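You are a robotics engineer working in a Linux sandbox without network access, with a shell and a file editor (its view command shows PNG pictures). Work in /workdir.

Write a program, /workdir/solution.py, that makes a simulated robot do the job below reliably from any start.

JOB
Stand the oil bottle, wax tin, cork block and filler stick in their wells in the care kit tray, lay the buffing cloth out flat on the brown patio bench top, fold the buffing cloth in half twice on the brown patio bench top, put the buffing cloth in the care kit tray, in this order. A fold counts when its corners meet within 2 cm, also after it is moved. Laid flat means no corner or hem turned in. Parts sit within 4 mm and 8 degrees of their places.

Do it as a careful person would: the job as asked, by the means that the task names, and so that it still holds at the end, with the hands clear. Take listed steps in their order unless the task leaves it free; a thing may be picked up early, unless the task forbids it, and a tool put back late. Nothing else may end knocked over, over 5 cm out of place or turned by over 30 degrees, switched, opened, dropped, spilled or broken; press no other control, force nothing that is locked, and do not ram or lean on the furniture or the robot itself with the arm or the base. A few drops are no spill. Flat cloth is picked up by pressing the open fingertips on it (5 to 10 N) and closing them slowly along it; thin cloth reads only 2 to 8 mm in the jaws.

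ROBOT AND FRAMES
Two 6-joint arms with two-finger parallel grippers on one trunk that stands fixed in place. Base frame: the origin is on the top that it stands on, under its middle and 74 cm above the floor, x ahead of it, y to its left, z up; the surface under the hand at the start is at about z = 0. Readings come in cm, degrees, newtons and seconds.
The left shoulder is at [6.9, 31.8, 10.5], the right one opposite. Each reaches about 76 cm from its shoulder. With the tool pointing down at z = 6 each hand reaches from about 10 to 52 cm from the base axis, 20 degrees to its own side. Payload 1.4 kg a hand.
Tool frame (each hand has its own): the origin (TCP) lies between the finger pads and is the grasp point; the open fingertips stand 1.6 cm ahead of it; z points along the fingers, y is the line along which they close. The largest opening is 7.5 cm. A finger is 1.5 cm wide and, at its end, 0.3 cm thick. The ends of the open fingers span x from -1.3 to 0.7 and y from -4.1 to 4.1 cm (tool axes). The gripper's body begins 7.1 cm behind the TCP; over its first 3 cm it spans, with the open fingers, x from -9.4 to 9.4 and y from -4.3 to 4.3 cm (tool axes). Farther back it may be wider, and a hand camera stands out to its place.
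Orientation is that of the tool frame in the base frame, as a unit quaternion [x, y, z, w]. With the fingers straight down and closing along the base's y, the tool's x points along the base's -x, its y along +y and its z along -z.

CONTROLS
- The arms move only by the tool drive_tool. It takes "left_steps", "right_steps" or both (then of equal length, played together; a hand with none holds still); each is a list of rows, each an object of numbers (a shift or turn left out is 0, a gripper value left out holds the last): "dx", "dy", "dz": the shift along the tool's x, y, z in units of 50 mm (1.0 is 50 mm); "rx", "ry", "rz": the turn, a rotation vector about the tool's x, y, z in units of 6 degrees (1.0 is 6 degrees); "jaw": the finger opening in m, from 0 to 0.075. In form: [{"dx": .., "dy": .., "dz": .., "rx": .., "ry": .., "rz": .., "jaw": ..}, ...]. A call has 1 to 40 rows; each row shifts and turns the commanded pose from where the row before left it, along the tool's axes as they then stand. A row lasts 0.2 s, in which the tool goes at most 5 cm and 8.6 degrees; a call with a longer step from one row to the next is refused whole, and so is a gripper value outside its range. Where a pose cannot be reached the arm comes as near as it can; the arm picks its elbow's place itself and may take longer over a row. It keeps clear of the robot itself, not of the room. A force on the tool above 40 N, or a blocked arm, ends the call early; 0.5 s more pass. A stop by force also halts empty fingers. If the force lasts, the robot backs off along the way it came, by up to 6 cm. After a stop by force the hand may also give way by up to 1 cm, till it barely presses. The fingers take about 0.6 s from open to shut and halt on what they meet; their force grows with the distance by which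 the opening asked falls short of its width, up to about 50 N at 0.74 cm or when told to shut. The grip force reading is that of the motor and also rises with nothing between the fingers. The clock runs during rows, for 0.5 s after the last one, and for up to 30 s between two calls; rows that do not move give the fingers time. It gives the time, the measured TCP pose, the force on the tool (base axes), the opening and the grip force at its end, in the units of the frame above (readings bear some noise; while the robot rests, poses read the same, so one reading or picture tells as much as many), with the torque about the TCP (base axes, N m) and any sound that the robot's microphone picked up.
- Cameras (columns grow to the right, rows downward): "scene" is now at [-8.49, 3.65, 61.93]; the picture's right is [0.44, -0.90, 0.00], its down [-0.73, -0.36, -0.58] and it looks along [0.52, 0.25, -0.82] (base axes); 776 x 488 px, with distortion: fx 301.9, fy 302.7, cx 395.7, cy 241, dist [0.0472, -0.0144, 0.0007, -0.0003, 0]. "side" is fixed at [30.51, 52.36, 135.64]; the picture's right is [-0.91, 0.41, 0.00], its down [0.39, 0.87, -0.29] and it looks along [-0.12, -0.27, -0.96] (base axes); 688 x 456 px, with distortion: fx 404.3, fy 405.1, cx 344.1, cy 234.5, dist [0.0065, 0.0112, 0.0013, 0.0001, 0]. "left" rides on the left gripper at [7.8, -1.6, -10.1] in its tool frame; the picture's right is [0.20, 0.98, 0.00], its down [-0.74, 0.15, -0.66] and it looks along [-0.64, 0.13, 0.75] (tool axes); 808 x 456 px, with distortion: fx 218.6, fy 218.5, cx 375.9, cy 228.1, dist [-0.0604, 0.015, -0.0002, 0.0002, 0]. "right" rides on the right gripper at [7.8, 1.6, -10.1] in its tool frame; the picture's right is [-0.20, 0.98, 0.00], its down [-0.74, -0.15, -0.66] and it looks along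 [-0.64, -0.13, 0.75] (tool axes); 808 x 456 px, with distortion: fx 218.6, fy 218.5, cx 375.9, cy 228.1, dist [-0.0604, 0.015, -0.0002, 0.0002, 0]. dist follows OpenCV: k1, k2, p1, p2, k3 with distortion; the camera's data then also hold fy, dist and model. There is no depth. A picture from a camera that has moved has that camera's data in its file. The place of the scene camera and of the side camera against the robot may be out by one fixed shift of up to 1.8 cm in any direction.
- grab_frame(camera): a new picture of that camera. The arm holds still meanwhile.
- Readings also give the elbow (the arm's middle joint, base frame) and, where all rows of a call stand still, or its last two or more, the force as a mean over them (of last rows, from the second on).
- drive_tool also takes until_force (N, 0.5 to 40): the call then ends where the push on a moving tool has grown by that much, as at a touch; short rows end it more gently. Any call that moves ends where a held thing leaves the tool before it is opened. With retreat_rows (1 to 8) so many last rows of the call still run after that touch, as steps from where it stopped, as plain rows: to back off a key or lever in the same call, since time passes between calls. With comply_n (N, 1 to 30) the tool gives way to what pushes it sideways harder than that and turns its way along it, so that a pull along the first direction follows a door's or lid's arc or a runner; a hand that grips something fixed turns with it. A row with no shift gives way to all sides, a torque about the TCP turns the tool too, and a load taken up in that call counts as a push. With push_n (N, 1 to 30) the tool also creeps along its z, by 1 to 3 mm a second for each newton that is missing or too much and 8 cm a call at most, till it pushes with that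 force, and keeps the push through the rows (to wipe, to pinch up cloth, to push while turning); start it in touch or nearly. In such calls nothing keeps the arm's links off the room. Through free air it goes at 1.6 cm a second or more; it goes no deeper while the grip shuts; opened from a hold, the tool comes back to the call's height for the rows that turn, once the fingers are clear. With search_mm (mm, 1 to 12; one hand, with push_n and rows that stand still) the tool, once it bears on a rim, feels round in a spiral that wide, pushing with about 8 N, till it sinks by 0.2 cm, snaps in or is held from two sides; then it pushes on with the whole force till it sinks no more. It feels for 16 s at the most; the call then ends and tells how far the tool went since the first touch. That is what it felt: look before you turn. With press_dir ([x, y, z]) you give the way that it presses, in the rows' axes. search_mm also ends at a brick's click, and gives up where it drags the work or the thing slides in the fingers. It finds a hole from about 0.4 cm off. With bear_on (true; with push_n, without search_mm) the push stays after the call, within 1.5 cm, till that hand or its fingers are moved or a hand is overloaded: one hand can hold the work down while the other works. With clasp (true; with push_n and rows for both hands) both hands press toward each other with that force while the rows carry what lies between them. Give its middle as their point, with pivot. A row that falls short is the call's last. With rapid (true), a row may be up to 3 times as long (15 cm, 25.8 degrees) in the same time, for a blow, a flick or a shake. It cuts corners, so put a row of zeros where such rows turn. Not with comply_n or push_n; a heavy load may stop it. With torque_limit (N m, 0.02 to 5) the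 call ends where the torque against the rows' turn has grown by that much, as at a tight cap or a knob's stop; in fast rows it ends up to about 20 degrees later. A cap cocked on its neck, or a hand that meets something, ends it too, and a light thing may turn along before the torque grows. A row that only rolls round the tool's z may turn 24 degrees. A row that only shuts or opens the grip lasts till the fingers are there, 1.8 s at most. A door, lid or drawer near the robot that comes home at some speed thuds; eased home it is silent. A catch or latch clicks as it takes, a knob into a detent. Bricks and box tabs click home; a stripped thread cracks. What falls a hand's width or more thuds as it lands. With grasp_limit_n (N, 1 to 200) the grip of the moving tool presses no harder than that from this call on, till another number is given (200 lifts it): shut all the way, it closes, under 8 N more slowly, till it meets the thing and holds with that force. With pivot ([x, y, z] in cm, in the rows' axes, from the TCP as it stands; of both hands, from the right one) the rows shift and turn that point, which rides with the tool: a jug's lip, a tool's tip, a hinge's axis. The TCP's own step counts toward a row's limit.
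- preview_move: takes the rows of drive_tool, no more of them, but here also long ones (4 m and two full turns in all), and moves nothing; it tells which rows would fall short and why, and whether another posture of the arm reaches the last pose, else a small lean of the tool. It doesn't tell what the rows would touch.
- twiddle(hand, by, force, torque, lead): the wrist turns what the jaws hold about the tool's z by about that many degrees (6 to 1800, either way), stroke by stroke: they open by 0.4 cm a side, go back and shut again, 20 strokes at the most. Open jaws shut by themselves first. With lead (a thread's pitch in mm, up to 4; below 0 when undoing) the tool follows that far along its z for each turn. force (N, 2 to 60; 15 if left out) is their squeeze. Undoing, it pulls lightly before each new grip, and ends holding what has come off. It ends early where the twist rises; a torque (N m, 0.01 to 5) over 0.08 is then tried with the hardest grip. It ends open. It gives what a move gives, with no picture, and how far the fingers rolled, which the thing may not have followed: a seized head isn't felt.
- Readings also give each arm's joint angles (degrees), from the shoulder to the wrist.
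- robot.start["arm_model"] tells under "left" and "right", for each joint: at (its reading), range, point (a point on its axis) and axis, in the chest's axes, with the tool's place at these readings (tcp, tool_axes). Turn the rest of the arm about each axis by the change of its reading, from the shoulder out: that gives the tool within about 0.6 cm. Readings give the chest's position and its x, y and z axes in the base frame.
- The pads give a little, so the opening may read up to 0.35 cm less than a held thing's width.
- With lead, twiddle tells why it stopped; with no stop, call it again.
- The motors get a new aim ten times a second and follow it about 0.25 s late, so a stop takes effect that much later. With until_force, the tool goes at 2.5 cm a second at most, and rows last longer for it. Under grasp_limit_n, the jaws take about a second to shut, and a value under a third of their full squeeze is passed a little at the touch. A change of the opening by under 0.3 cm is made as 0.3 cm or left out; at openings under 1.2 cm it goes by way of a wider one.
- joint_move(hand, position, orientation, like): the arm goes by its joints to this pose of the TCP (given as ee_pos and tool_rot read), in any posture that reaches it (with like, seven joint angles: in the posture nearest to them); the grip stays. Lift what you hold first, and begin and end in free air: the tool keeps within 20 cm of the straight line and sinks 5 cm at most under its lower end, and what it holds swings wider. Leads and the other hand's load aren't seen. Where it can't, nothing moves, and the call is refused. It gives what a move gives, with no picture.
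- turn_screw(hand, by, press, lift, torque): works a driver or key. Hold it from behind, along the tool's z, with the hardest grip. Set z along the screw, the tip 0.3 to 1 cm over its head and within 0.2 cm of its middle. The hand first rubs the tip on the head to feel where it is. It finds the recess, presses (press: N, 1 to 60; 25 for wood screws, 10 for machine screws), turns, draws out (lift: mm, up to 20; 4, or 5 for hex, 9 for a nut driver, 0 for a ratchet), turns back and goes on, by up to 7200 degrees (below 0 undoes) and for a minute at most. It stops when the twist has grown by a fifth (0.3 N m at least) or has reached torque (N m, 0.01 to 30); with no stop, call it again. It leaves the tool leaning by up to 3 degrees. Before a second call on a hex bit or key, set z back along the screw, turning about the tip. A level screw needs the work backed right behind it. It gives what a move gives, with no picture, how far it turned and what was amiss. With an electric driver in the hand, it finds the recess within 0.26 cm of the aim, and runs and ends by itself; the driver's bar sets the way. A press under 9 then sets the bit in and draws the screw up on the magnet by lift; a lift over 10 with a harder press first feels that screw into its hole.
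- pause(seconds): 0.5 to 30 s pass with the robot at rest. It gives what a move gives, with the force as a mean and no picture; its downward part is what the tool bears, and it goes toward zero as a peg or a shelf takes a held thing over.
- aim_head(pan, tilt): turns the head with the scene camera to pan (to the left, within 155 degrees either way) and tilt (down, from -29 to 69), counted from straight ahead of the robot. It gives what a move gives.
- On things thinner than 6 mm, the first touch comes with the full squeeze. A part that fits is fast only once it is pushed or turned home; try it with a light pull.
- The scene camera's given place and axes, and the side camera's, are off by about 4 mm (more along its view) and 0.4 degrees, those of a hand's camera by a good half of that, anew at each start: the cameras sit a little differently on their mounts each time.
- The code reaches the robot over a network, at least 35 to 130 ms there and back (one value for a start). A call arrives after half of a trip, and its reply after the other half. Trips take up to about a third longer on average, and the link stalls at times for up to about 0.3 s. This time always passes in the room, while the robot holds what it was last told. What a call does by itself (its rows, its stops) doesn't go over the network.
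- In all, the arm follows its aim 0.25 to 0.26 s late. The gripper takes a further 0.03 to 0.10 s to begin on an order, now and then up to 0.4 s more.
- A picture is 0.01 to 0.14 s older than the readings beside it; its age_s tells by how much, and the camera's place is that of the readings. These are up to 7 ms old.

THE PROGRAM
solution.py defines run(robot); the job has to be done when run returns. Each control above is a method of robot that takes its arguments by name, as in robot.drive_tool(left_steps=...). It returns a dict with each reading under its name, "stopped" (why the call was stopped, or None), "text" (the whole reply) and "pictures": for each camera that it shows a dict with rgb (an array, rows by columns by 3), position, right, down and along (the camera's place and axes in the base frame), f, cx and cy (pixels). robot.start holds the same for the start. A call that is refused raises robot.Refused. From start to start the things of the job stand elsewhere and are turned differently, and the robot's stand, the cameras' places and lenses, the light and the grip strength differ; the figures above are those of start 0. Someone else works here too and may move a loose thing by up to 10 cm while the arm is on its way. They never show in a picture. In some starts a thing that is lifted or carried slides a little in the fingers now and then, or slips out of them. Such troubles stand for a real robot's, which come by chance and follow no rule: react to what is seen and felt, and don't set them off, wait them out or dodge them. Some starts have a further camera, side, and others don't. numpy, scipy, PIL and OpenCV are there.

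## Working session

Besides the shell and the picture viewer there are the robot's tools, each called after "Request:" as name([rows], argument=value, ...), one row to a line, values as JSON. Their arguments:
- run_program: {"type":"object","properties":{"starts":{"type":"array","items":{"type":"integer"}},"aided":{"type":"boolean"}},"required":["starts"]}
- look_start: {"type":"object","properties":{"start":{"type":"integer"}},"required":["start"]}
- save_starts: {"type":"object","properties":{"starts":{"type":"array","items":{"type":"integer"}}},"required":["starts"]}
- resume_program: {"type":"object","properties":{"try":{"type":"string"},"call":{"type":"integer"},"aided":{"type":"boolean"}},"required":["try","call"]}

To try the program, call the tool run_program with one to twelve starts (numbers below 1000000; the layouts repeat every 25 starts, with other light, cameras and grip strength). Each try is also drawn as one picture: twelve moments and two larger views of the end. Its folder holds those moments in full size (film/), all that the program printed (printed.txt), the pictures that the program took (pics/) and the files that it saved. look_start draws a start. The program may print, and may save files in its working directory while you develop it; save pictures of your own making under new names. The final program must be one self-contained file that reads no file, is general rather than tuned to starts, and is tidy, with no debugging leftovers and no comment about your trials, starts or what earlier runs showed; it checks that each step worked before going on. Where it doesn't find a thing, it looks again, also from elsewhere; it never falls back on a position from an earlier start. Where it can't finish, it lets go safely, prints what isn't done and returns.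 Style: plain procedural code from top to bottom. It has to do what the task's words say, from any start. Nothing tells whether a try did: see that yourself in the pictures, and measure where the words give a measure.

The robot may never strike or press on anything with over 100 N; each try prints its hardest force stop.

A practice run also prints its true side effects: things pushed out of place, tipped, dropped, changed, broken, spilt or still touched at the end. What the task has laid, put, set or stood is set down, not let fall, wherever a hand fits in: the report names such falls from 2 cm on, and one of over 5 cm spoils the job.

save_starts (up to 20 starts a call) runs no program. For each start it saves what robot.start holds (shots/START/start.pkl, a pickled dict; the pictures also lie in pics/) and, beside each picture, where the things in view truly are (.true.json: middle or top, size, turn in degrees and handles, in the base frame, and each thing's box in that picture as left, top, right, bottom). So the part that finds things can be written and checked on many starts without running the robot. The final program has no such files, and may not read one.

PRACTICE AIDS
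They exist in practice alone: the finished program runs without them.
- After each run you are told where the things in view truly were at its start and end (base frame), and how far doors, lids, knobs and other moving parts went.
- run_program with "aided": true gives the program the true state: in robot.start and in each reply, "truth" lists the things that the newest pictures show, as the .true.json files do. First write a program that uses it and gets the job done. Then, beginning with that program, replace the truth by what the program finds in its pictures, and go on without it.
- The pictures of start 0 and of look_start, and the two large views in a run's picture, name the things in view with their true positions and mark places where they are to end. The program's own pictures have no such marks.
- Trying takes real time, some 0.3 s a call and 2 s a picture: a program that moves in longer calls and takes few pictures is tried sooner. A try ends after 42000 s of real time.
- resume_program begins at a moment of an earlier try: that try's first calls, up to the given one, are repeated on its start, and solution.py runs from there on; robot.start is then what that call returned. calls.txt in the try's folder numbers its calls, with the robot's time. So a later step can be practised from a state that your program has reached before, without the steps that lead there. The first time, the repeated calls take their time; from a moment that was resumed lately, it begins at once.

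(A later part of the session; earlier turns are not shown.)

```bash
cd /workdir && cat dev/src/00_head.py dev/src/10_geometry.py dev/src/20_hand.py
```

```text
"""Stock the care kit tray: stand four parts in their wells, then flatten, fold and stow the cloth.

Lengths are in cm and angles in degrees, in the robot's base frame unless said otherwise.
"""
import itertools
import math
from types import SimpleNamespace

import cv2
import numpy as np
from scipy.optimize import least_squares
from scipy.spatial.transform import Rotation

HANDS = ("left", "right")
UP = np.array([0.0, 0.0, 1.0])
DOWN = np.diag([-1.0, 1.0, -1.0])

# The arms: pan, shoulder, elbow, wrist pitch, wrist side and roll.
ARM_BASE = {"left": np.array([6.0, 30.0, 10.5]), "right": np.array([6.0, -30.0, 10.5])}
SHOULDER_OUT, UPPER_ARM, WRIST_LINK = 2.0, 26.4, 7.4
FOREARM = np.array([24.5, 0.0, 6.0])
TOOL_OFFSET = np.array([4.4, 0.0, 16.63])
FINGERTIP = np.array([0.1, 0.0, 1.6])
JOINT_LOW = np.array([-148.0, -88.0, -68.0, -178.0, -88.0, -118.0])
JOINT_HIGH = np.array([148.0, 118.0, 57.0, -2.0, 88.0, 118.0])
STRETCHED = -46.0
FRICTION_LAG = np.array([0.37, 1.12, 0.86, 0.78, 0.7, 0.74])
STIFFNESS = np.array([80.0, 80.0, 80.0, 10.0, 10.0, 10.0])
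# How far out an arm may be: its joints' zeros, its base's place, and its camera's place and aim.
ERROR_SPREAD = np.array([1.5, 1.5, 2.0, 2.5, 2.5, 4.0] + [2.0] * 3 + [0.15] * 3 + [0.3] * 3)
# Tool poses from which a hand's camera sees the tray: offset from the tray, pitch, side tilt and roll.
CALIBRATION_VIEWS = {
    "left": (((0, 4, 20), 22, 0, 0), ((12, -4, 19), 27, 0, 0), ((8, 8, 19), 22, 0, -40),
             ((-2, -12, 20), 25, 0, 50), ((-6, 0, 18), 15, 20, 0)),
    "right": (((0, -14, 22), 35, 0, 0), ((-10, -14, 20), 22, 0, 0), ((-12, -8, 22), 30, 0, -40),
              ((6, -20, 20), 27, 0, 50), ((6, -24, 24), 35, 30, 40)),
}

# The tray, in its own frame: the origin is under its middle, x points to the rack with the wells.
TRAY_HALF, TRAY_HEIGHT, TRAY_FLOOR, RACK_TOP = (16.5, 12.8), 3.6, 0.6, 2.3
BAY_CENTRE, BAY_HALF = np.array([-3.93, 0.0]), (11.94, 12.17)
RACK_CENTRE, RACK_HALF = np.array([12.2, 0.0]), (3.67, 12.17)
TRAY_WALLS = (((-16.19, 0), (0.31, 12.8)), ((8.27, 0), (0.26, 12.8)), ((16.19, 0), (0.31, 12.8)),
              ((0, -12.49), (16.5, 0.31)), ((0, 12.49), (16.5, 0.31)))

# Colours against the bench's, as logarithms (brightness when lit from above, red over green, green over blue),
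# and how loosely they hold: steel mirrors what is round it.
AMBER, BROWN, BLACK = (-0.1, 0.2, 0.3, 1), (-0.1, 0.02, 0.13, 1), (-0.35, -0.25, -0.25, 1)
STEEL, YELLOW, CORK = (0.15, -0.22, -0.12, 2.2), (0.31, -0.07, 0.7, 1), (0.25, -0.03, 0.11, 1)
GREY, GREEN, ORANGE = (0.5, -0.19, -0.17, 1), (0.1, -0.3, -0.16, 1), (0.24, 0.02, 0.16, 1)
SHADE = np.array([-0.75, 0.07, 0.06])
# The parts in the order of the job. A size is a radius or two half sides; grip is how far above the foot
# the fingers end; sure is the score from which a sighting counts.
# A profile runs from the foot to the top's middle: share of the size, height, colour from there on.
PARTS = (
    SimpleNamespace(name="oil bottle", size=(1.95,), height=10.4, grip=4.0, sure=0.95, well=(2.08,), seat=np.array([12.28, -8.85]),
                    profile=((1, 0, BROWN), (1, 7.25, AMBER), (0.59, 8.55, BLACK), (0.59, 10.4, BLACK), (0, 10.4, None))),
    SimpleNamespace(name="wax tin", size=(2.7,), height=3.8, grip=2.05, sure=1.0, well=(2.83,), seat=np.array([12.28, -2.23]),
                    profile=((1, 0, STEEL), (1, 3.8, None), (0.91, 3.8, YELLOW), (0, 3.8, None))),
    SimpleNamespace(name="cork block", size=(2.8, 1.8), height=3.8, grip=2.05, sure=1.25, well=(2.95, 1.95), seat=np.array([12.28, 5.02]),
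                    profile=((1, 0, CORK), (1, 3.8, CORK), (0, 3.8, None))),
    SimpleNamespace(name="filler stick", size=(0.9,), height=6.8, grip=4.3, sure=1.05, well=(1.03,), seat=np.array([12.28, 9.84]),
                    profile=((1, 0, GREY), (1, 2.0, GREEN), (1, 4.35, ORANGE), (1, 6.8, ORANGE), (0, 6.8, None))),
)
GRIP_FORCE, GRIP_SLACK, RELEASE_SLACK = 40.0, 2.4, 1.0
CLOTH_SIDE, FOLDED_SIDE, PINCH_OPENING, RIDGE_OPENING, WIDE_OPENING = 35.0, 17.5, 4.0, 4.4, 7.4
# How much is missing at a corner that is bent up, or tucked under; the shear that the second fold takes out again.
BENT_GAP, TUCKED_GAP, WANTED_SHEAR = 1.3, 2.9, 0.25
LOOP_DEPTH = 2.2
# How hanging cloth is brought down, in shares of the way and of the height: onto the bench, or over its edge.
SWOOP = (0, 0.11, 0.4, 0.69, 0.89, 0.99, 1), (1, 0.91, 0.74, 0.54, 0.3, 0.1, 0)
DRAG = (0, 0, 0.14, 0.55, 0.84, 1), (1, 0.33, 0.32, 0.26, 0.08, 0)
# --------------------------------------------------------------------------- geometry


def rot(vector):
    """Rotation matrix of a rotation vector in degrees."""
    return cv2.Rodrigues(np.radians(np.asarray(vector, float)))[0]


def rotvec(matrix):
    """Rotation vector, in degrees, of a rotation matrix."""
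    return np.degrees(cv2.Rodrigues(np.ascontiguousarray(matrix, float))[0].ravel())


def rot_x(angle):
    c, s = math.cos(math.radians(angle)), math.sin(math.radians(angle))
    return np.array([[1, 0, 0], [0, c, -s], [0, s, c]])


def rot_y(angle):
    c, s = math.cos(math.radians(angle)), math.sin(math.radians(angle))
    return np.array([[c, 0, s], [0, 1, 0], [-s, 0, c]])


def rot_z(angle):
    c, s = math.cos(math.radians(angle)), math.sin(math.radians(angle))
    return np.array([[c, -s, 0], [s, c, 0], [0, 0, 1]])


def attitude(yaw, pitch=0.0):
    """Tool axes with level jaws, the fingers tipped from straight down towards the heading yaw."""
    return rot_z(yaw) @ rot_y(-pitch) @ DOWN


def norm(vector):
    return float(np.linalg.norm(vector))


def unit(vector):
    return np.asarray(vector, float) / max(norm(vector), 1e-9)


def heading(vector):
    return math.degrees(math.atan2(vector[1], vector[0]))


def direction(angle):
    return np.array([math.cos(math.radians(angle)), math.sin(math.radians(angle))])


def wrap(angle, period=360.0):
    return (angle + period / 2) % period - period / 2


def at_height(point, z):
    return np.array([point[0], point[1], z], float)


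def compose(a, b):
    """Poses are pairs of position and axes; this is pose b, given in frame a, in a's parent frame."""
    return a[0] + a[1] @ b[0], a[1] @ b[1]


def invert(pose):
    return -pose[1].T @ pose[0], pose[1].T


def nudge(pose, change):
    """The pose shifted by change[:3] and turned by change[3:], both in the parent's axes."""
    return pose[0] + change[:3], rot(change[3:6]) @ pose[1]


def blend(a, b, share):
    return a[0] + (b[0] - a[0]) * share, a[1] @ rot(rotvec(a[1].T @ b[1]) * share)


def place_points(pose, points):
    return np.asarray(points) @ pose[1].T + pose[0]


def grid_points(xs, ys, cell, z=0.0):
    """A level grid of points; x grows with the rows and y with the columns."""
    x, y = np.mgrid[xs[0]:xs[1] + cell / 2:cell, ys[0]:ys[1] + cell / 2:cell]
    return np.stack([x, y, np.full(x.shape, float(z))], -1)


# --------------------------------------------------------------------------- arm model


def tip_pose(point, axes):
    """The tool's pose with the fingertips at a point."""
    return np.asarray(point, float) - axes @ FINGERTIP, axes


def tip_of(pose):
    return pose[0] + pose[1] @ FINGERTIP


def chain(hand, q):
    """Elbow, wrist and tool pose for the joint angles (all zero: upper arm upright, tool down)."""
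    axes = rot_z(q[0])
    point = ARM_BASE[hand] + axes[:, 0] * SHOULDER_OUT
    axes = axes @ rot_y(q[1])
    elbow = point + axes[:, 2] * UPPER_ARM
    axes = axes @ rot_y(q[2])
    wrist = elbow + axes @ FOREARM
    axes = axes @ rot_y(q[3])
    point = wrist - axes[:, 2] * WRIST_LINK
    axes = axes @ rot_x(q[4]) @ rot_z(q[5]) @ DOWN
    return elbow, wrist, (point + axes @ TOOL_OFFSET, axes)


def forward(hand, q):
    return chain(hand, q)[2]


def inverse(hand, pose):
    """Joint angles for a tool pose, or None beyond the arm's length."""
    point = pose[0] - pose[1] @ TOOL_OFFSET - ARM_BASE[hand]
    pan = heading(point)
    m = rot_z(-pan) @ pose[1] @ DOWN
    pitch = math.atan2(m[0, 2], m[2, 2])
    out = math.hypot(point[0], point[1]) - SHOULDER_OUT + WRIST_LINK * math.sin(pitch)
    up = point[2] + WRIST_LINK * math.cos(pitch)
    fore = math.hypot(FOREARM[0], FOREARM[2])
    cosine = (out ** 2 + up ** 2 - UPPER_ARM ** 2 - fore ** 2) / (2 * UPPER_ARM * fore)
    if abs(cosine) > 1:
        return None
    bend = math.acos(cosine)
    shoulder = math.atan2(out, up) - math.atan2(fore * math.sin(bend), UPPER_ARM + fore * cosine)
    elbow = bend - math.atan2(FOREARM[0], FOREARM[2])
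    side, roll = -math.asin(max(-1.0, min(1.0, m[1, 2]))), math.atan2(m[1, 0], m[1, 1])
    return np.r_[pan, np.degrees([shoulder, elbow, pitch - shoulder - elbow, side, roll])]


def true_pose(job, hand, q, errors=None):
    """Where the tool really is at these joint readings, by the calibration."""
    errors = job.errors[hand] if errors is None else errors
    position, axes = forward(hand, q + errors[:6])
    return position + errors[6:9], axes


def camera_pose(job, hand, q, errors=None):
    errors = job.errors[hand] if errors is None else errors
    return compose(true_pose(job, hand, q, errors), nudge(job.mount[hand], errors[9:15]))


def joint_low(height):
    """The joints' lower limits for a tool at this height; high up, the arm mustn't be quite stretched."""
    return JOINT_LOW + (0, 0, np.clip((height - 14) / 2.5, 0, 12), 0, 0, 0)


def joints_for(job, hand, pose, margin=2.5):
    """The joint readings at which the tool really has this pose, or None if it can't get there."""
    q = inverse(hand, (pose[0] - job.errors[hand][6:9], pose[1]))
    if q is None:
        return None
    q = q - job.errors[hand][:6]
    return q if np.all(q > joint_low(pose[0][2]) + margin) and np.all(q < JOINT_HIGH - margin) else None


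# --------------------------------------------------------------------------- cameras


def given_pose(picture):
    u, _, v = np.linalg.svd(np.array([picture["right"], picture["down"], picture["along"]]).T)
    return np.array(picture["position"], float), u @ v


def make_view(picture):
    """A picture with its lens and its camera's pose."""
    return SimpleNamespace(
        rgb=np.ascontiguousarray(picture["rgb"]), pose=given_pose(picture), given=given_pose(picture),
        focal=np.array([picture["f"], picture.get("fy", picture["f"])]),
        centre=np.array([picture["cx"], picture["cy"]]),
        dist=np.array(picture.get("dist", np.zeros(5)), float), hidden=np.zeros(picture["rgb"].shape[:2], bool))


def project(view, points, pose=None):
    """Pixel positions of points; those behind the camera land far outside the picture."""
    position, axes = pose or view.pose
    local = (np.asarray(points, float) - position) @ axes
    depth = np.maximum(local[..., 2], 1e-3)
    x, y = local[..., 0] / depth, local[..., 1] / depth
    k1, k2, p1, p2, k3 = view.dist
    r2 = np.minimum(x * x + y * y, 4 if k2 < 0 else 9)
    gain = 1 + r2 * (k1 + r2 * (k2 + r2 * k3))
    u = x * gain + 2 * p1 * x * y + p2 * (r2 + 2 * x * x)
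    v = y * gain + 2 * p2 * x * y + p1 * (r2 + 2 * y * y)
    return np.stack([u, v], -1) * view.focal + view.centre


def rays(view, pixels):
    pixels = np.asarray(pixels, float)
    matrix = np.array([[view.focal[0], 0, view.centre[0]], [0, view.focal[1], view.centre[1]], [0, 0, 1]])
    flat = cv2.undistortPointsIter(pixels.reshape(-1, 1, 2), matrix, view.dist, None, None, (3, 30, 1e-5))
    return np.concatenate([flat.reshape(pixels.shape), np.ones(pixels.shape[:-1] + (1,))], -1) @ view.pose[1].T


def on_plane(view, pixels, z):
    """The points at height z that the pixels show."""
    ray = rays(view, pixels)
    return view.pose[0] + ray * ((z - view.pose[0][2]) / np.minimum(ray[..., 2], -1e-3))[..., None]


def sample(image, pixels, outside=0.0):
    """Interpolated values of a float image at an array of pixel positions."""
    pixels = np.asarray(pixels, np.float32)
    count = pixels.size // 2
    flat = np.zeros((count // 1024 + 1, 1024, 2), np.float32)
    flat.reshape(-1, 2)[:count] = np.clip(pixels.reshape(-1, 2), -1e4, 1e4)
    values = cv2.remap(image, flat, None, cv2.INTER_LINEAR, borderValue=(outside,) * 3)
    return values.reshape(-1, *image.shape[2:])[:count].reshape(pixels.shape[:-1] + image.shape[2:])


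def visible(view, pixels):
    """Which pixels lie in the picture and aren't behind the robot's own hand."""
    return sample(view.hidden.astype(np.float32), pixels, 1.0) < 0.01


def smooth(view, sigma):
    return cv2.GaussianBlur(view.rgb.astype(np.float32), (0, 0), sigma)


def find_edges(view, image, points, tangents, normals, signs, reach):
    """Search across each model edge for the step in the image that it should make.

    The image rises along the normal where the sign is 1 and falls where it is -1; with several
    channels, the strongest step of any kind counts. Gives the indices of the edges that were found,
    their pixels and the unit normals in the picture.
    """
    pixels = project(view, points)
    along = project(view, points + 0.02 * tangents) - pixels
    across = np.c_[-along[:, 1], along[:, 0]] / (np.linalg.norm(along, axis=1)[:, None] + 1e-12)
    across *= np.sign(((project(view, points + 0.02 * normals) - pixels) * across).sum(1))[:, None]
    usable = np.flatnonzero((signs != 0) & visible(view, pixels + 3 * across) & visible(view, pixels - 3 * across))
    offsets = np.arange(-reach - 0.5, reach + 0.51, 0.25)
    profile = sample(image, pixels[usable, None] + offsets[:, None] * across[usable, None])
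    slope = profile[:, 4:] - profile[:, :-4]
    slope = np.linalg.norm(slope, axis=2) if slope.ndim == 3 else slope * signs[usable, None]
    offsets = offsets[2:-2]
    best = np.argmax(slope * np.exp(-0.5 * (offsets / reach) ** 2), axis=1)
    inner, row = np.clip(best, 1, len(offsets) - 2), np.arange(len(usable))
    before, peak, after = slope[row, inner - 1], slope[row, inner], slope[row, inner + 1]
    shift = offsets[inner] + 0.25 * np.clip((before - after) / (2 * (before - 2 * peak + after) - 1e-6), -1, 1)
    good = (best == inner) & (peak > 2)
    found = usable[good]
    return found, pixels[found] + shift[good, None] * across[found], across[found]
# --------------------------------------------------------------------------- the hand's shape


def box_corners(xs, ys, zs):
    return np.array([(x, y, z) for x in xs for y in ys for z in zs], float)


def finger_corners(side, opening):
    """The corners of a finger in the tool's frame: four at its tip, then four at its root."""
    inner = side * opening / 2
    return np.r_[box_corners((-1.2, 0.6), (inner, inner + side * 0.35), (1.6,)),
                 box_corners((-6.2, 1.8), (inner, inner + side * 2.1), (-6.6,))]


def hide_hand(view, mount, opening):
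    """Mark the pixels that show the camera's own gripper."""
    body = box_corners((-9.4, 1.2), (-6.0, 6.0), (-7.1, -9.0))
    mask = np.zeros(view.hidden.shape, np.uint8)
    for corners in (finger_corners(1, opening), finger_corners(-1, opening), body):
        cv2.fillConvexPoly(mask, cv2.convexHull(project(view, corners, mount).astype(np.int32)), 1)
    view.hidden = cv2.dilate(mask, np.ones((17, 17))) > 0
    view.hidden[int(project(view, body, mount)[:, 1].min()) + 40:] = True


def hand_points(job, hand, opening):
    """Points all over the fingers, what they hold, the gripper's body and its camera, in the tool's frame."""
    points = [job.load[hand], box_corners(np.linspace(-9.4, 1.2, 7), np.linspace(-4.8, 4.8, 7), (-7.1, -10.0, -13.0)),
              box_corners((-8.0, -4.4, -0.8), (-3.5, 0.0, 3.5), (-16.0, -19.0)),
              job.mount[hand][0] + box_corners(*[(-1.7, 0.0, 1.7)] * 3)]
    for side in (-1, 1):
        tip, root = finger_corners(side, opening).reshape(2, 4, 3)
        for share in np.linspace(0, 1, 8):
            level = tip + (root - tip) * share
            points += [level, (level[:2] + level[2:]) / 2]
    return np.concatenate(points)


def distance_to(thing, points):
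    """How far points are from a thing: a cylinder or a box, with its pose at the middle of its foot."""
    local = (points - thing.pose[0]) @ thing.pose[1]
    if len(thing.size) == 1:
        beyond = np.stack([np.linalg.norm(local[..., :2], axis=-1) - thing.size[0],
                           np.abs(local[..., 2] - thing.height / 2) - thing.height / 2], -1)
    else:
        beyond = np.abs(local) - (*thing.size, thing.height)
    return np.linalg.norm(np.maximum(beyond, 0), axis=-1) + np.minimum(beyond.max(-1), 0)


def obstacles(job):
    """The camera's pole, the arms' feet, the tray's walls and the parts as far as they are known, these with a berth."""
    things = [SimpleNamespace(pose=(at_height(centre, 0), np.eye(3)), size=(radius,), height=height) for centre, radius, height in (
        ((0, 0), 2.5, 70.0), ((0, 0), 5.0, 14.0), (ARM_BASE["left"], 7.4, 17.0), (ARM_BASE["right"], 7.4, 17.0))]
    things += [SimpleNamespace(pose=compose(job.tray, (at_height(centre, 0), np.eye(3))), size=half, height=TRAY_HEIGHT)
               for centre, half in TRAY_WALLS if job.tray]
    return things + [SimpleNamespace(pose=job.places[part.name], size=np.add(part.size, 0.4), height=part.height + 0.5)
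                     for part in PARTS if part.name in job.places]


def wrist_motor(q, pose):
    """The middle of the motor that stands out from the wrist."""
    return place_points(pose, -TOOL_OFFSET) + rot_z(q[0]) @ rot_y(sum(q[1:4])) @ (5.6, 0, -0.9)


def clearance(job, hand, poses, opening):
    """The least distance between the hand and the things around, for each of these poses."""
    points = hand_points(job, hand, opening)
    may_touch = (points[:, 2] > -3) & (np.arange(len(points)) >= len(job.load[hand]))
    points = np.array([place_points(pose, points) for pose in poses])
    joints = [inverse(hand, pose) for pose in poses]
    motors = np.array([pose[0] + 30 * UP if q is None else wrist_motor(q, pose) for q, pose in zip(joints, poses)])
    return np.min([points[:, ~may_touch, 2].min(1)] + [np.minimum(distance_to(thing, points).min(1), distance_to(thing, motors) - 3.4)
                                                       for thing in obstacles(job)], axis=0)


def arm_gap(job, q):
    """The room between the two arms at these joint angles, each taken as a string of balls."""
    radii, clouds = np.r_[[5.0] * 7, 7.0, 6.5, 5.5, [4.5] * 3, 3.7, 4.2, 4.2, 4.0, 3.7, 2.6, 2.2], []
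    for hand in HANDS:
        elbow, wrist, pose = chain(hand, q[hand])
        gripper = [(-4.4, 0, -16.6), (-4.4, 0, -12.1), (-4.4, 0, -8.1), (-2, 0, -4.1), (0, 0, 0), job.mount[hand][0]]
        clouds.append(np.r_[np.linspace(ARM_BASE[hand] + SHOULDER_OUT * rot_z(q[hand][0])[:, 0], elbow, 7),
                            np.linspace(elbow, wrist, 7)[1:], [wrist_motor(q[hand], pose)], place_points(pose, gripper)])
    return (np.linalg.norm(clouds[0][:, None] - clouds[1], axis=-1) - radii[:, None] - radii).min()
```

```bash
cd /workdir && cat dev/src/40_motion.py dev/src/50_looking.py
```

```text
# --------------------------------------------------------------------------- moving


class Trouble(Exception):
    """A step didn't go as planned; its text says how."""


def read_pose(reading, hand):
    return np.array(reading[hand + "_ee_pos"], float), Rotation.from_quat(reading[hand + "_tool_rot"]).as_matrix()


def note(job, reading):
    """Keep the readings of a reply."""
    job.reading = reading
    for hand, side in zip(HANDS, (-1, 1)):
        j = reading[hand + "_joint angles"]
        job.q[hand] = np.array([side * j[0], j[1], j[3] - 90, j[4] - 90, -side * (j[5] - 90), -side * j[6]])


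def tool(job, hand):
    return true_pose(job, hand, job.q[hand])


def width(job, hand):
    return job.reading[hand + "_width"]


def reachable(job, hand, pose):
    return joints_for(job, hand, pose) is not None


def row_between(a, b):
    shift, turn = a[1].T @ (b[0] - a[0]) / 5, rotvec(a[1].T @ b[1]) / 6
    return dict(zip(("dx", "dy", "dz", "rx", "ry", "rz"), np.r_[shift, turn].tolist()))


def steps_between(a, b, step, turn):
    return max(norm(b[0] - a[0]) / step, norm(rotvec(a[1].T @ b[1])) / turn)


def drive(job, rows, **options):
    """Play rows; a call that is stopped or falls short leaves the arms commanded to where they are."""
    try:
        note(job, job.robot.drive_tool(**{hand + "_steps": steps for hand, steps in rows.items()}, **options))
    except job.robot.Refused as refusal:
        raise Trouble(refusal)
    problem = job.reading["stopped"] or next((line for line in job.reading["text"].splitlines() if "out of reach" in line), None)
    if problem:
        job.command.update({hand: read_pose(job.reading, hand) for hand in (HANDS if job.reading["stopped"] else rows)})
        raise Trouble(problem)


def send(job, commands, jaws=None, **options):
    """Play equally long lists of commanded poses, splitting the steps that are too long for a row.

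    jaws gives a hand's opening, or a list of openings for its steps.
    """
    rows = {hand: [] for hand in commands}
    openings = {hand: np.atleast_1d(opening) for hand, opening in (jaws or {}).items()}
    for k, poses in enumerate(zip(*commands.values())):
        pieces = 1 + int(max(steps_between(job.command[hand], pose, 4.8, 8.3) for hand, pose in zip(commands, poses)))
        for hand, pose in zip(commands, poses):
            between = [blend(job.command[hand], pose, piece / pieces) for piece in range(pieces + 1)]
            rows[hand] += [row_between(a, b) for a, b in zip(between, between[1:])]
            job.command[hand] = pose
            if k < len(openings.get(hand, ())):
                rows[hand][-pieces]["jaw"] = min(float(openings[hand][k]), 7.5) / 100
    for first in range(0, len(next(iter(rows.values()))), 40):
        drive(job, {hand: rows[hand][first:first + 40] for hand in rows}, **options)


def give(hand, q, force):
    """How far the soft joints give way when the fingertips bear down with a force."""
    tips = [tip_of(forward(hand, q + 0.1 * step))[2] for step in np.r_[np.zeros((1, 6)), np.eye(6)]]
    return np.degrees(force * np.degrees((np.array(tips[1:]) - tips[0]) / 0.1) / 100 / STIFFNESS)


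def keeps_apart(job, paths, apart=1.2):
    """Whether the arms stay that far apart along these paths, or at least come no nearer than they are."""
    least = min(apart, arm_gap(job, job.q) - 0.3)
    return all(arm_gap(job, {**job.q, **dict(zip(paths, step))}) > least for step in zip(*paths.values()))


def follow(job, paths, jaws=None, forces=None, apart=1.2, **options):
    """Take the joints through equally long paths, each command leading by the joint's friction.

    forces tells for each hand and step how hard the fingertips are to bear down.
    """
    if not keeps_apart(job, paths, apart):
        raise Trouble("the arms would meet")
    commands = {}
    for hand, path in paths.items():
        previous, commanded = job.q[hand], inverse(hand, job.command[hand])
        lead = 0 if commanded is None else np.clip(commanded - previous, -FRICTION_LAG, FRICTION_LAG)
        commands[hand] = []
        for k, q in enumerate(path):
            aim = q - give(hand, q, forces[hand][k]) if forces else q
            moves = np.abs(aim - previous) > 0.04
            lead, previous = np.where(moves, np.sign(aim - previous) * FRICTION_LAG, lead), np.where(moves, aim, previous)
            commands[hand].append(forward(hand, aim + lead))
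    send(job, commands, jaws, **options)


def learn_drift(job, hand, q, share=0.25):
    """After a free move to these joint angles, correct what the arm is believed to be commanded to."""
    wanted, reached = forward(hand, q), forward(hand, job.q[hand])
    miss = np.r_[reached[0] - wanted[0], rotvec(reached[1] @ wanted[1].T)]
    job.command[hand] = nudge(job.command[hand], miss * max(share, 0.8 * (norm(miss[:3]) > 0.6)))
    return norm(miss[:3])


def eased(length):
    """Shares of a way of so many full steps, with shorter steps at both ends."""
    speeds = np.r_[0.35, 0.7, np.ones(max(0, math.ceil(length - 1.8))), 0.6, 0.3] if length > 1 else np.ones(2)
    return np.cumsum(speeds) / speeds.sum()


def must_reach(job, hand, pose):
    q = joints_for(job, hand, pose, -8)
    if q is None:
        raise Trouble(f"the {hand} hand can't reach {pose[0].round(1)}")
    return np.clip(q, JOINT_LOW, JOINT_HIGH)


def glide(job, routes, step=2.5, jaws=None):
    """Move the hands in straight lines through their routes' poses, in step with each other."""
    routes = {hand: [tool(job, hand), *route] for hand, route in routes.items()}
    legs = np.max([[steps_between(a, b, step, 6) + 1e-6 for a, b in zip(route, route[1:])] for route in routes.values()], axis=0)
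    marks = np.interp(eased(legs.sum()) * legs.sum(), np.r_[0, np.cumsum(legs)], np.arange(len(legs) + 1))
    places = [(min(int(mark), len(legs) - 1), mark) for mark in marks]
    follow(job, {hand: [must_reach(job, hand, blend(route[leg], route[leg + 1], mark - leg)) for leg, mark in places]
                 for hand, route in routes.items()}, jaws)


def joint_paths(job, routes, step=3.5):
    """Paths that turn each joint evenly from one pose of a route to the next, in step with each other."""
    stops = {hand: np.array([job.q[hand], *(must_reach(job, hand, pose) for pose in route)]) for hand, route in routes.items()}
    legs = 1e-6
    for hand, qs in stops.items():
        poses = [[forward(hand, q) for q in np.linspace(a, b, 5)] for a, b in zip(qs, qs[1:])]
        legs = np.maximum(legs, [4 * max(steps_between(a, b, step, 7) for a, b in zip(leg, leg[1:])) for leg in poses])
    marks = eased(legs.sum()) * legs.sum()
    return {hand: np.array([np.interp(marks, np.r_[0, np.cumsum(legs)], joint) for joint in qs.T]).T
            for hand, qs in stops.items()}


def raised(job, hand, pose, height):
    """The pose lifted straight up till the fingertips are at least at that height."""
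    tip = tip_of(pose)
    return pose if tip[2] >= height else nearest_pose(job, hand, at_height(tip, height), pose[1], joints_for(job, hand, pose))


def spare_room(job, hand, path, opening):
    """By how much a path clears everything beyond the berth that is wanted; that is less near its two ends."""
    poses = [true_pose(job, hand, q) for q in (job.q[hand], *path)]
    tips, room = np.array([tip_of(pose) for pose in poses]), clearance(job, hand, poses, opening)
    spare = []
    for values, wanted in ((room, 2.5), (tips[:, 2], 6.0)):
        allowed = [values[end] - 0.3 + 0.4 * np.linalg.norm(tips[:, :2] - tips[end, :2], axis=1) for end in (0, -1)]
        spare.append((values - np.minimum(wanted, np.min(allowed, axis=0))).min())
    return min(spare)


def travel(job, goals, jaws=None):
    """Take the hands to their goals through free air, going as high as it takes to clear everything."""
    options = []
    for height in (0, 8, 10.5, 13, 16, 20, 25, 30):
        paths = joint_paths(job, {hand: [raised(job, hand, pose, height * share) for pose, share in (
            (tool(job, hand), 0.5), (tool(job, hand), 1), (goal, 1), (goal, 0.5), (goal, 0))] for hand, goal in goals.items()})
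        options.append((min(spare_room(job, hand, path, max(width(job, hand), (jaws or {}).get(hand, 0)))
                            for hand, path in paths.items()), paths))
        if options[-1][0] >= 0:
            break
    spare, paths = max(options, key=lambda option: option[0])
    if spare < -1.2:
        raise Trouble("there is no free way for the hand")
    if len(goals) == 2 and not keeps_apart(job, paths):
        for hand in HANDS if keeps_apart(job, {"left": paths["left"]}) else HANDS[::-1]:
            travel(job, {hand: goals[hand]}, jaws and {hand: jaws[hand]})
        return
    follow(job, paths, jaws)
    if max(learn_drift(job, hand, path[-1]) for hand, path in paths.items()) > 3.5:
        raise Trouble("a hand didn't get to its place")


def carry(job, routes, axes=None, step=2.5):
    """Move the fingertips in straight lines through points, the tools keeping as near as they can to these axes."""
    poses = {hand: [] for hand in routes}
    for hand, route in routes.items():
        start, q = tool(job, hand), job.q[hand]
        points = np.array([tip_of(start), *route], float)
        for along in np.arange(1, 3 * len(route) + 1) / 3:
            tip = np.array([np.interp(along, np.arange(len(points)), values) for values in points.T])
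            wanted = blend(start, (start[0], axes[hand]), min(1.0, along / min(2, len(route))))[1] if axes else start[1]
            poses[hand].append(nearest_pose(job, hand, tip, wanted, q))
            q = must_reach(job, hand, poses[hand][-1])
    follow(job, joint_paths(job, poses, step))


def come_to(job, goals, step=1.5):
    """Go straight to poses nearby, let the arms settle and learn how far they fall short."""
    glide(job, {hand: [pose] for hand, pose in goals.items()}, step)
    note(job, job.robot.pause(seconds=0.5))
    for hand, pose in goals.items():
        learn_drift(job, hand, must_reach(job, hand, pose), 0.5)


def set_jaws(job, openings, **options):
    """Open or shut the fingers of still hands through these lists of openings."""
    drive(job, {hand: [{"jaw": min(opening, 7.5) / 100} for opening in steps] for hand, steps in openings.items()}, **options)


def bearing(hand, point):
    return heading(point[:2] - ARM_BASE[hand][:2])


def within_reach(job, hand, pose, margin=4.0):
    """The pose, with the tool tipped outward by as little as it takes for the arm to get there."""
    axis = -rot_z(bearing(hand, pose[0]))[:, 1]
    for tip in np.arange(0, 100, 1.5):
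        tipped = pose[0], rot(axis * tip) @ pose[1]
        if joints_for(job, hand, tipped, margin) is not None:
            return tipped
    raise Trouble(f"the {hand} hand can't reach {pose[0].round(1)}")


def nearest_pose(job, hand, tip, axes, q=None):
    """The pose with the fingertips at a point whose axes come as near to these as the arm allows without going straight."""
    exact = joints_for(job, hand, tip_pose(tip, axes), 7)
    if exact is not None and exact[2] > STRETCHED:
        return tip_pose(tip, axes)
    low, high = joint_low(tip[2] + 1.6) + 7, JOINT_HIGH - 7
    q = np.array([bearing(hand, tip), 20, -10, -60, 0, 0]) if q is None else np.clip(q, low + 0.1, high - 0.1)

    def misfit(q):
        pose = true_pose(job, hand, q)
        out = (pose[0] - pose[1] @ TOOL_OFFSET - ARM_BASE[hand])[:2] @ direction(q[0])
        return np.r_[(tip_of(pose) - tip) * 60, rotvec(pose[1] @ axes.T), 30 * max(0, 5 - out), 2 * max(0, STRETCHED - q[2])]

    pose = true_pose(job, hand, least_squares(misfit, q, bounds=(low, high), max_nfev=40, ftol=1e-4).x)
    if norm(tip_of(pose) - tip) > 0.5:
        raise Trouble(f"the {hand} hand can't reach {np.round(tip, 1)}")
    return pose


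def easy_pose(job, hand, point, roll=0.0, pitch=0.0):
    """The tool at a point, tipped outward by that pitch or as much more as it takes to get there."""
    point = np.asarray(point, float)
    return within_reach(job, hand, (point, rot_z(bearing(hand, point)) @ rot_y(-pitch) @ rot_z(roll) @ DOWN))


def rest_pose(job, hand, angle=None):
    """Raised and turned outward, clear of the work and of the scene camera's view of it."""
    angle = (55 if hand == "left" else -70) if angle is None else angle
    return easy_pose(job, hand, at_height(ARM_BASE[hand][:2] + 30 * direction(angle), 24), pitch=30)


def park(job, hands=HANDS):
    away = {hand: rest_pose(job, hand) for hand in hands if norm(rest_pose(job, hand)[0] - tool(job, hand)[0]) > 3}
    if away:
        travel(job, away)
# --------------------------------------------------------------------------- looking and calibrating


def look(job, camera):
    """A new picture, with its camera's pose corrected by the calibration."""
    view = make_view(job.robot.grab_frame(camera=camera)["pictures"][camera])
    if camera in HANDS:
        q = inverse(camera, compose(view.given, invert(job.mount[camera])))
        view.q = job.q[camera] = job.q[camera] if q is None else q
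        view.pose = camera_pose(job, camera, view.q)
        hide_hand(view, job.mount[camera], width(job, camera))
    else:
        view.pose = view.given[0] + job.scene_error[:3], view.given[1] @ rot(job.scene_error[3:])
    return view


def look_towards(job, point):
    """A picture of the scene camera with the head turned to a point."""
    offset = at_height(point, 0) - job.head
    aim = np.array([heading(offset), min(65.0, math.degrees(math.atan2(-offset[2], norm(offset[:2]))))])
    if norm(aim - job.reading["head pan, tilt"]) > 4:
        note(job, job.robot.aim_head(pan=float(aim[0]), tilt=float(aim[1])))
    return look(job, "scene")


def calibrate_scene(job, view):
    """Correct the scene camera's pose by a view of it that has been fitted to the tray."""
    job.scene_error = np.r_[view.pose[0] - view.given[0], rotvec(view.given[1].T @ view.pose[1])]


def calibrate_arm(job, hand, match=None):
    """Fit the arm's errors to all its camera's sightings of the tray, this match being the newest."""
    if match:
        keep = slice(None, None, 1 + len(match.points) // 70)
        lens = SimpleNamespace(focal=match.view.focal, centre=match.view.centre, dist=match.view.dist)
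        job.sightings[hand].append((lens, match.view.q, place_points(job.tray, match.points[keep]),
                                    match.pixels[keep], match.across[keep]))
    home = np.array([0.0, 26.0, -16.0, -10.0, 0.0, 0.0])

    def misfit(errors):
        drift = true_pose(job, hand, home, errors)[0] - forward(hand, home)[0]
        return np.concatenate([errors / ERROR_SPREAD, drift / job.drift_spread] + [
            ((project(lens, points, camera_pose(job, hand, q, errors)) - pixels) * across).sum(1) / 1.2
            for lens, q, points, pixels, across in job.sightings[hand]])

    job.errors[hand] = least_squares(misfit, job.errors[hand], loss="soft_l1", f_scale=2, max_nfev=12).x
    return true_pose(job, hand, home)[0] - forward(hand, home)[0]


def sight_tray(job, hand):
    """Take a picture with a hand's camera and, if it shows the tray well, learn from it."""
    view = look(job, hand)
    expected = view.pose
    if not job.sightings[hand]:
        aim_at_rack(view, job.tray, 45, range(-9, 10, 3))
    match = fit_to_tray(view, job.tray)
    if match and len(match.points) > 150:
        calibrate_arm(job, hand, match)
    else:
        view.pose, match = expected, None
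    return view, match


def calibrate(job):
    """Find the tray, and learn from views of it how far the arms' and cameras' readings are out."""
    for point in ((38, 8), (35, -25), (30, 40), (38, 8)):
        view = look_towards(job, point)
        job.tray = spot_tray(view)
        if job.tray:
            break
    else:
        raise Trouble("the tray isn't in sight")
    for hand in HANDS:
        for offset, pitch, side, roll in CALIBRATION_VIEWS[hand]:
            point = job.tray[0] + offset
            pose = point, rot_z(bearing(hand, point)) @ rot_y(-pitch) @ rot_x(side) @ rot_z(roll) @ DOWN
            if reachable(job, hand, pose):
                travel(job, {hand: pose})
                note(job, job.robot.pause(seconds=0.5))
                sight_tray(job, hand)
        park(job, [hand])
        if len(job.sightings[hand]) < 3:
            raise Trouble(f"the {hand} hand's camera doesn't find the tray")
        if hand == "left":
            shift = at_height(calibrate_arm(job, hand), 0)
            job.tray, job.drift_spread = (job.tray[0] - shift, job.tray[1]), 0.25
            job.sightings[hand] = [(lens, q, points - shift, *rest) for lens, q, points, *rest in job.sightings[hand]]
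            job.errors[hand][6:9] -= shift
            view.pose = view.pose[0] - shift, view.pose[1]
            fit_to_tray(view, job.tray, (0.4, 0.5), (4, 3, 2))
            calibrate_scene(job, view)


def begin(robot):
    """The job's state, as the start gives it."""
    start = robot.start
    job = SimpleNamespace(
        robot=robot, q={}, command={hand: read_pose(start, hand) for hand in HANDS}, tray=None, places={}, failed_spots=[],
        head=np.array(start["pictures"]["scene"]["position"], float), scene_error=np.zeros(6), drift_spread=3.0,
        errors={hand: np.zeros(15) for hand in HANDS}, sightings={hand: [] for hand in HANDS},
        aim=dict.fromkeys(HANDS, np.zeros(3)),
        load=dict.fromkeys(HANDS, np.zeros((0, 3))),
        mount={hand: compose(invert(read_pose(start, hand)), given_pose(start["pictures"][hand])) for hand in HANDS})
    note(job, start)
    return job


def rise_clear(job):
    """Take both hands straight up, then to their rests."""
    routes = {}
    for hand in HANDS:
        position, axes = tool(job, hand)
        routes[hand] = [within_reach(job, hand, (position + rise * UP, axes)) for rise in (2, 5, 8, 12)]
    glide(job, routes)
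    follow(job, joint_paths(job, {hand: [rest_pose(job, hand)] for hand in HANDS}))
```

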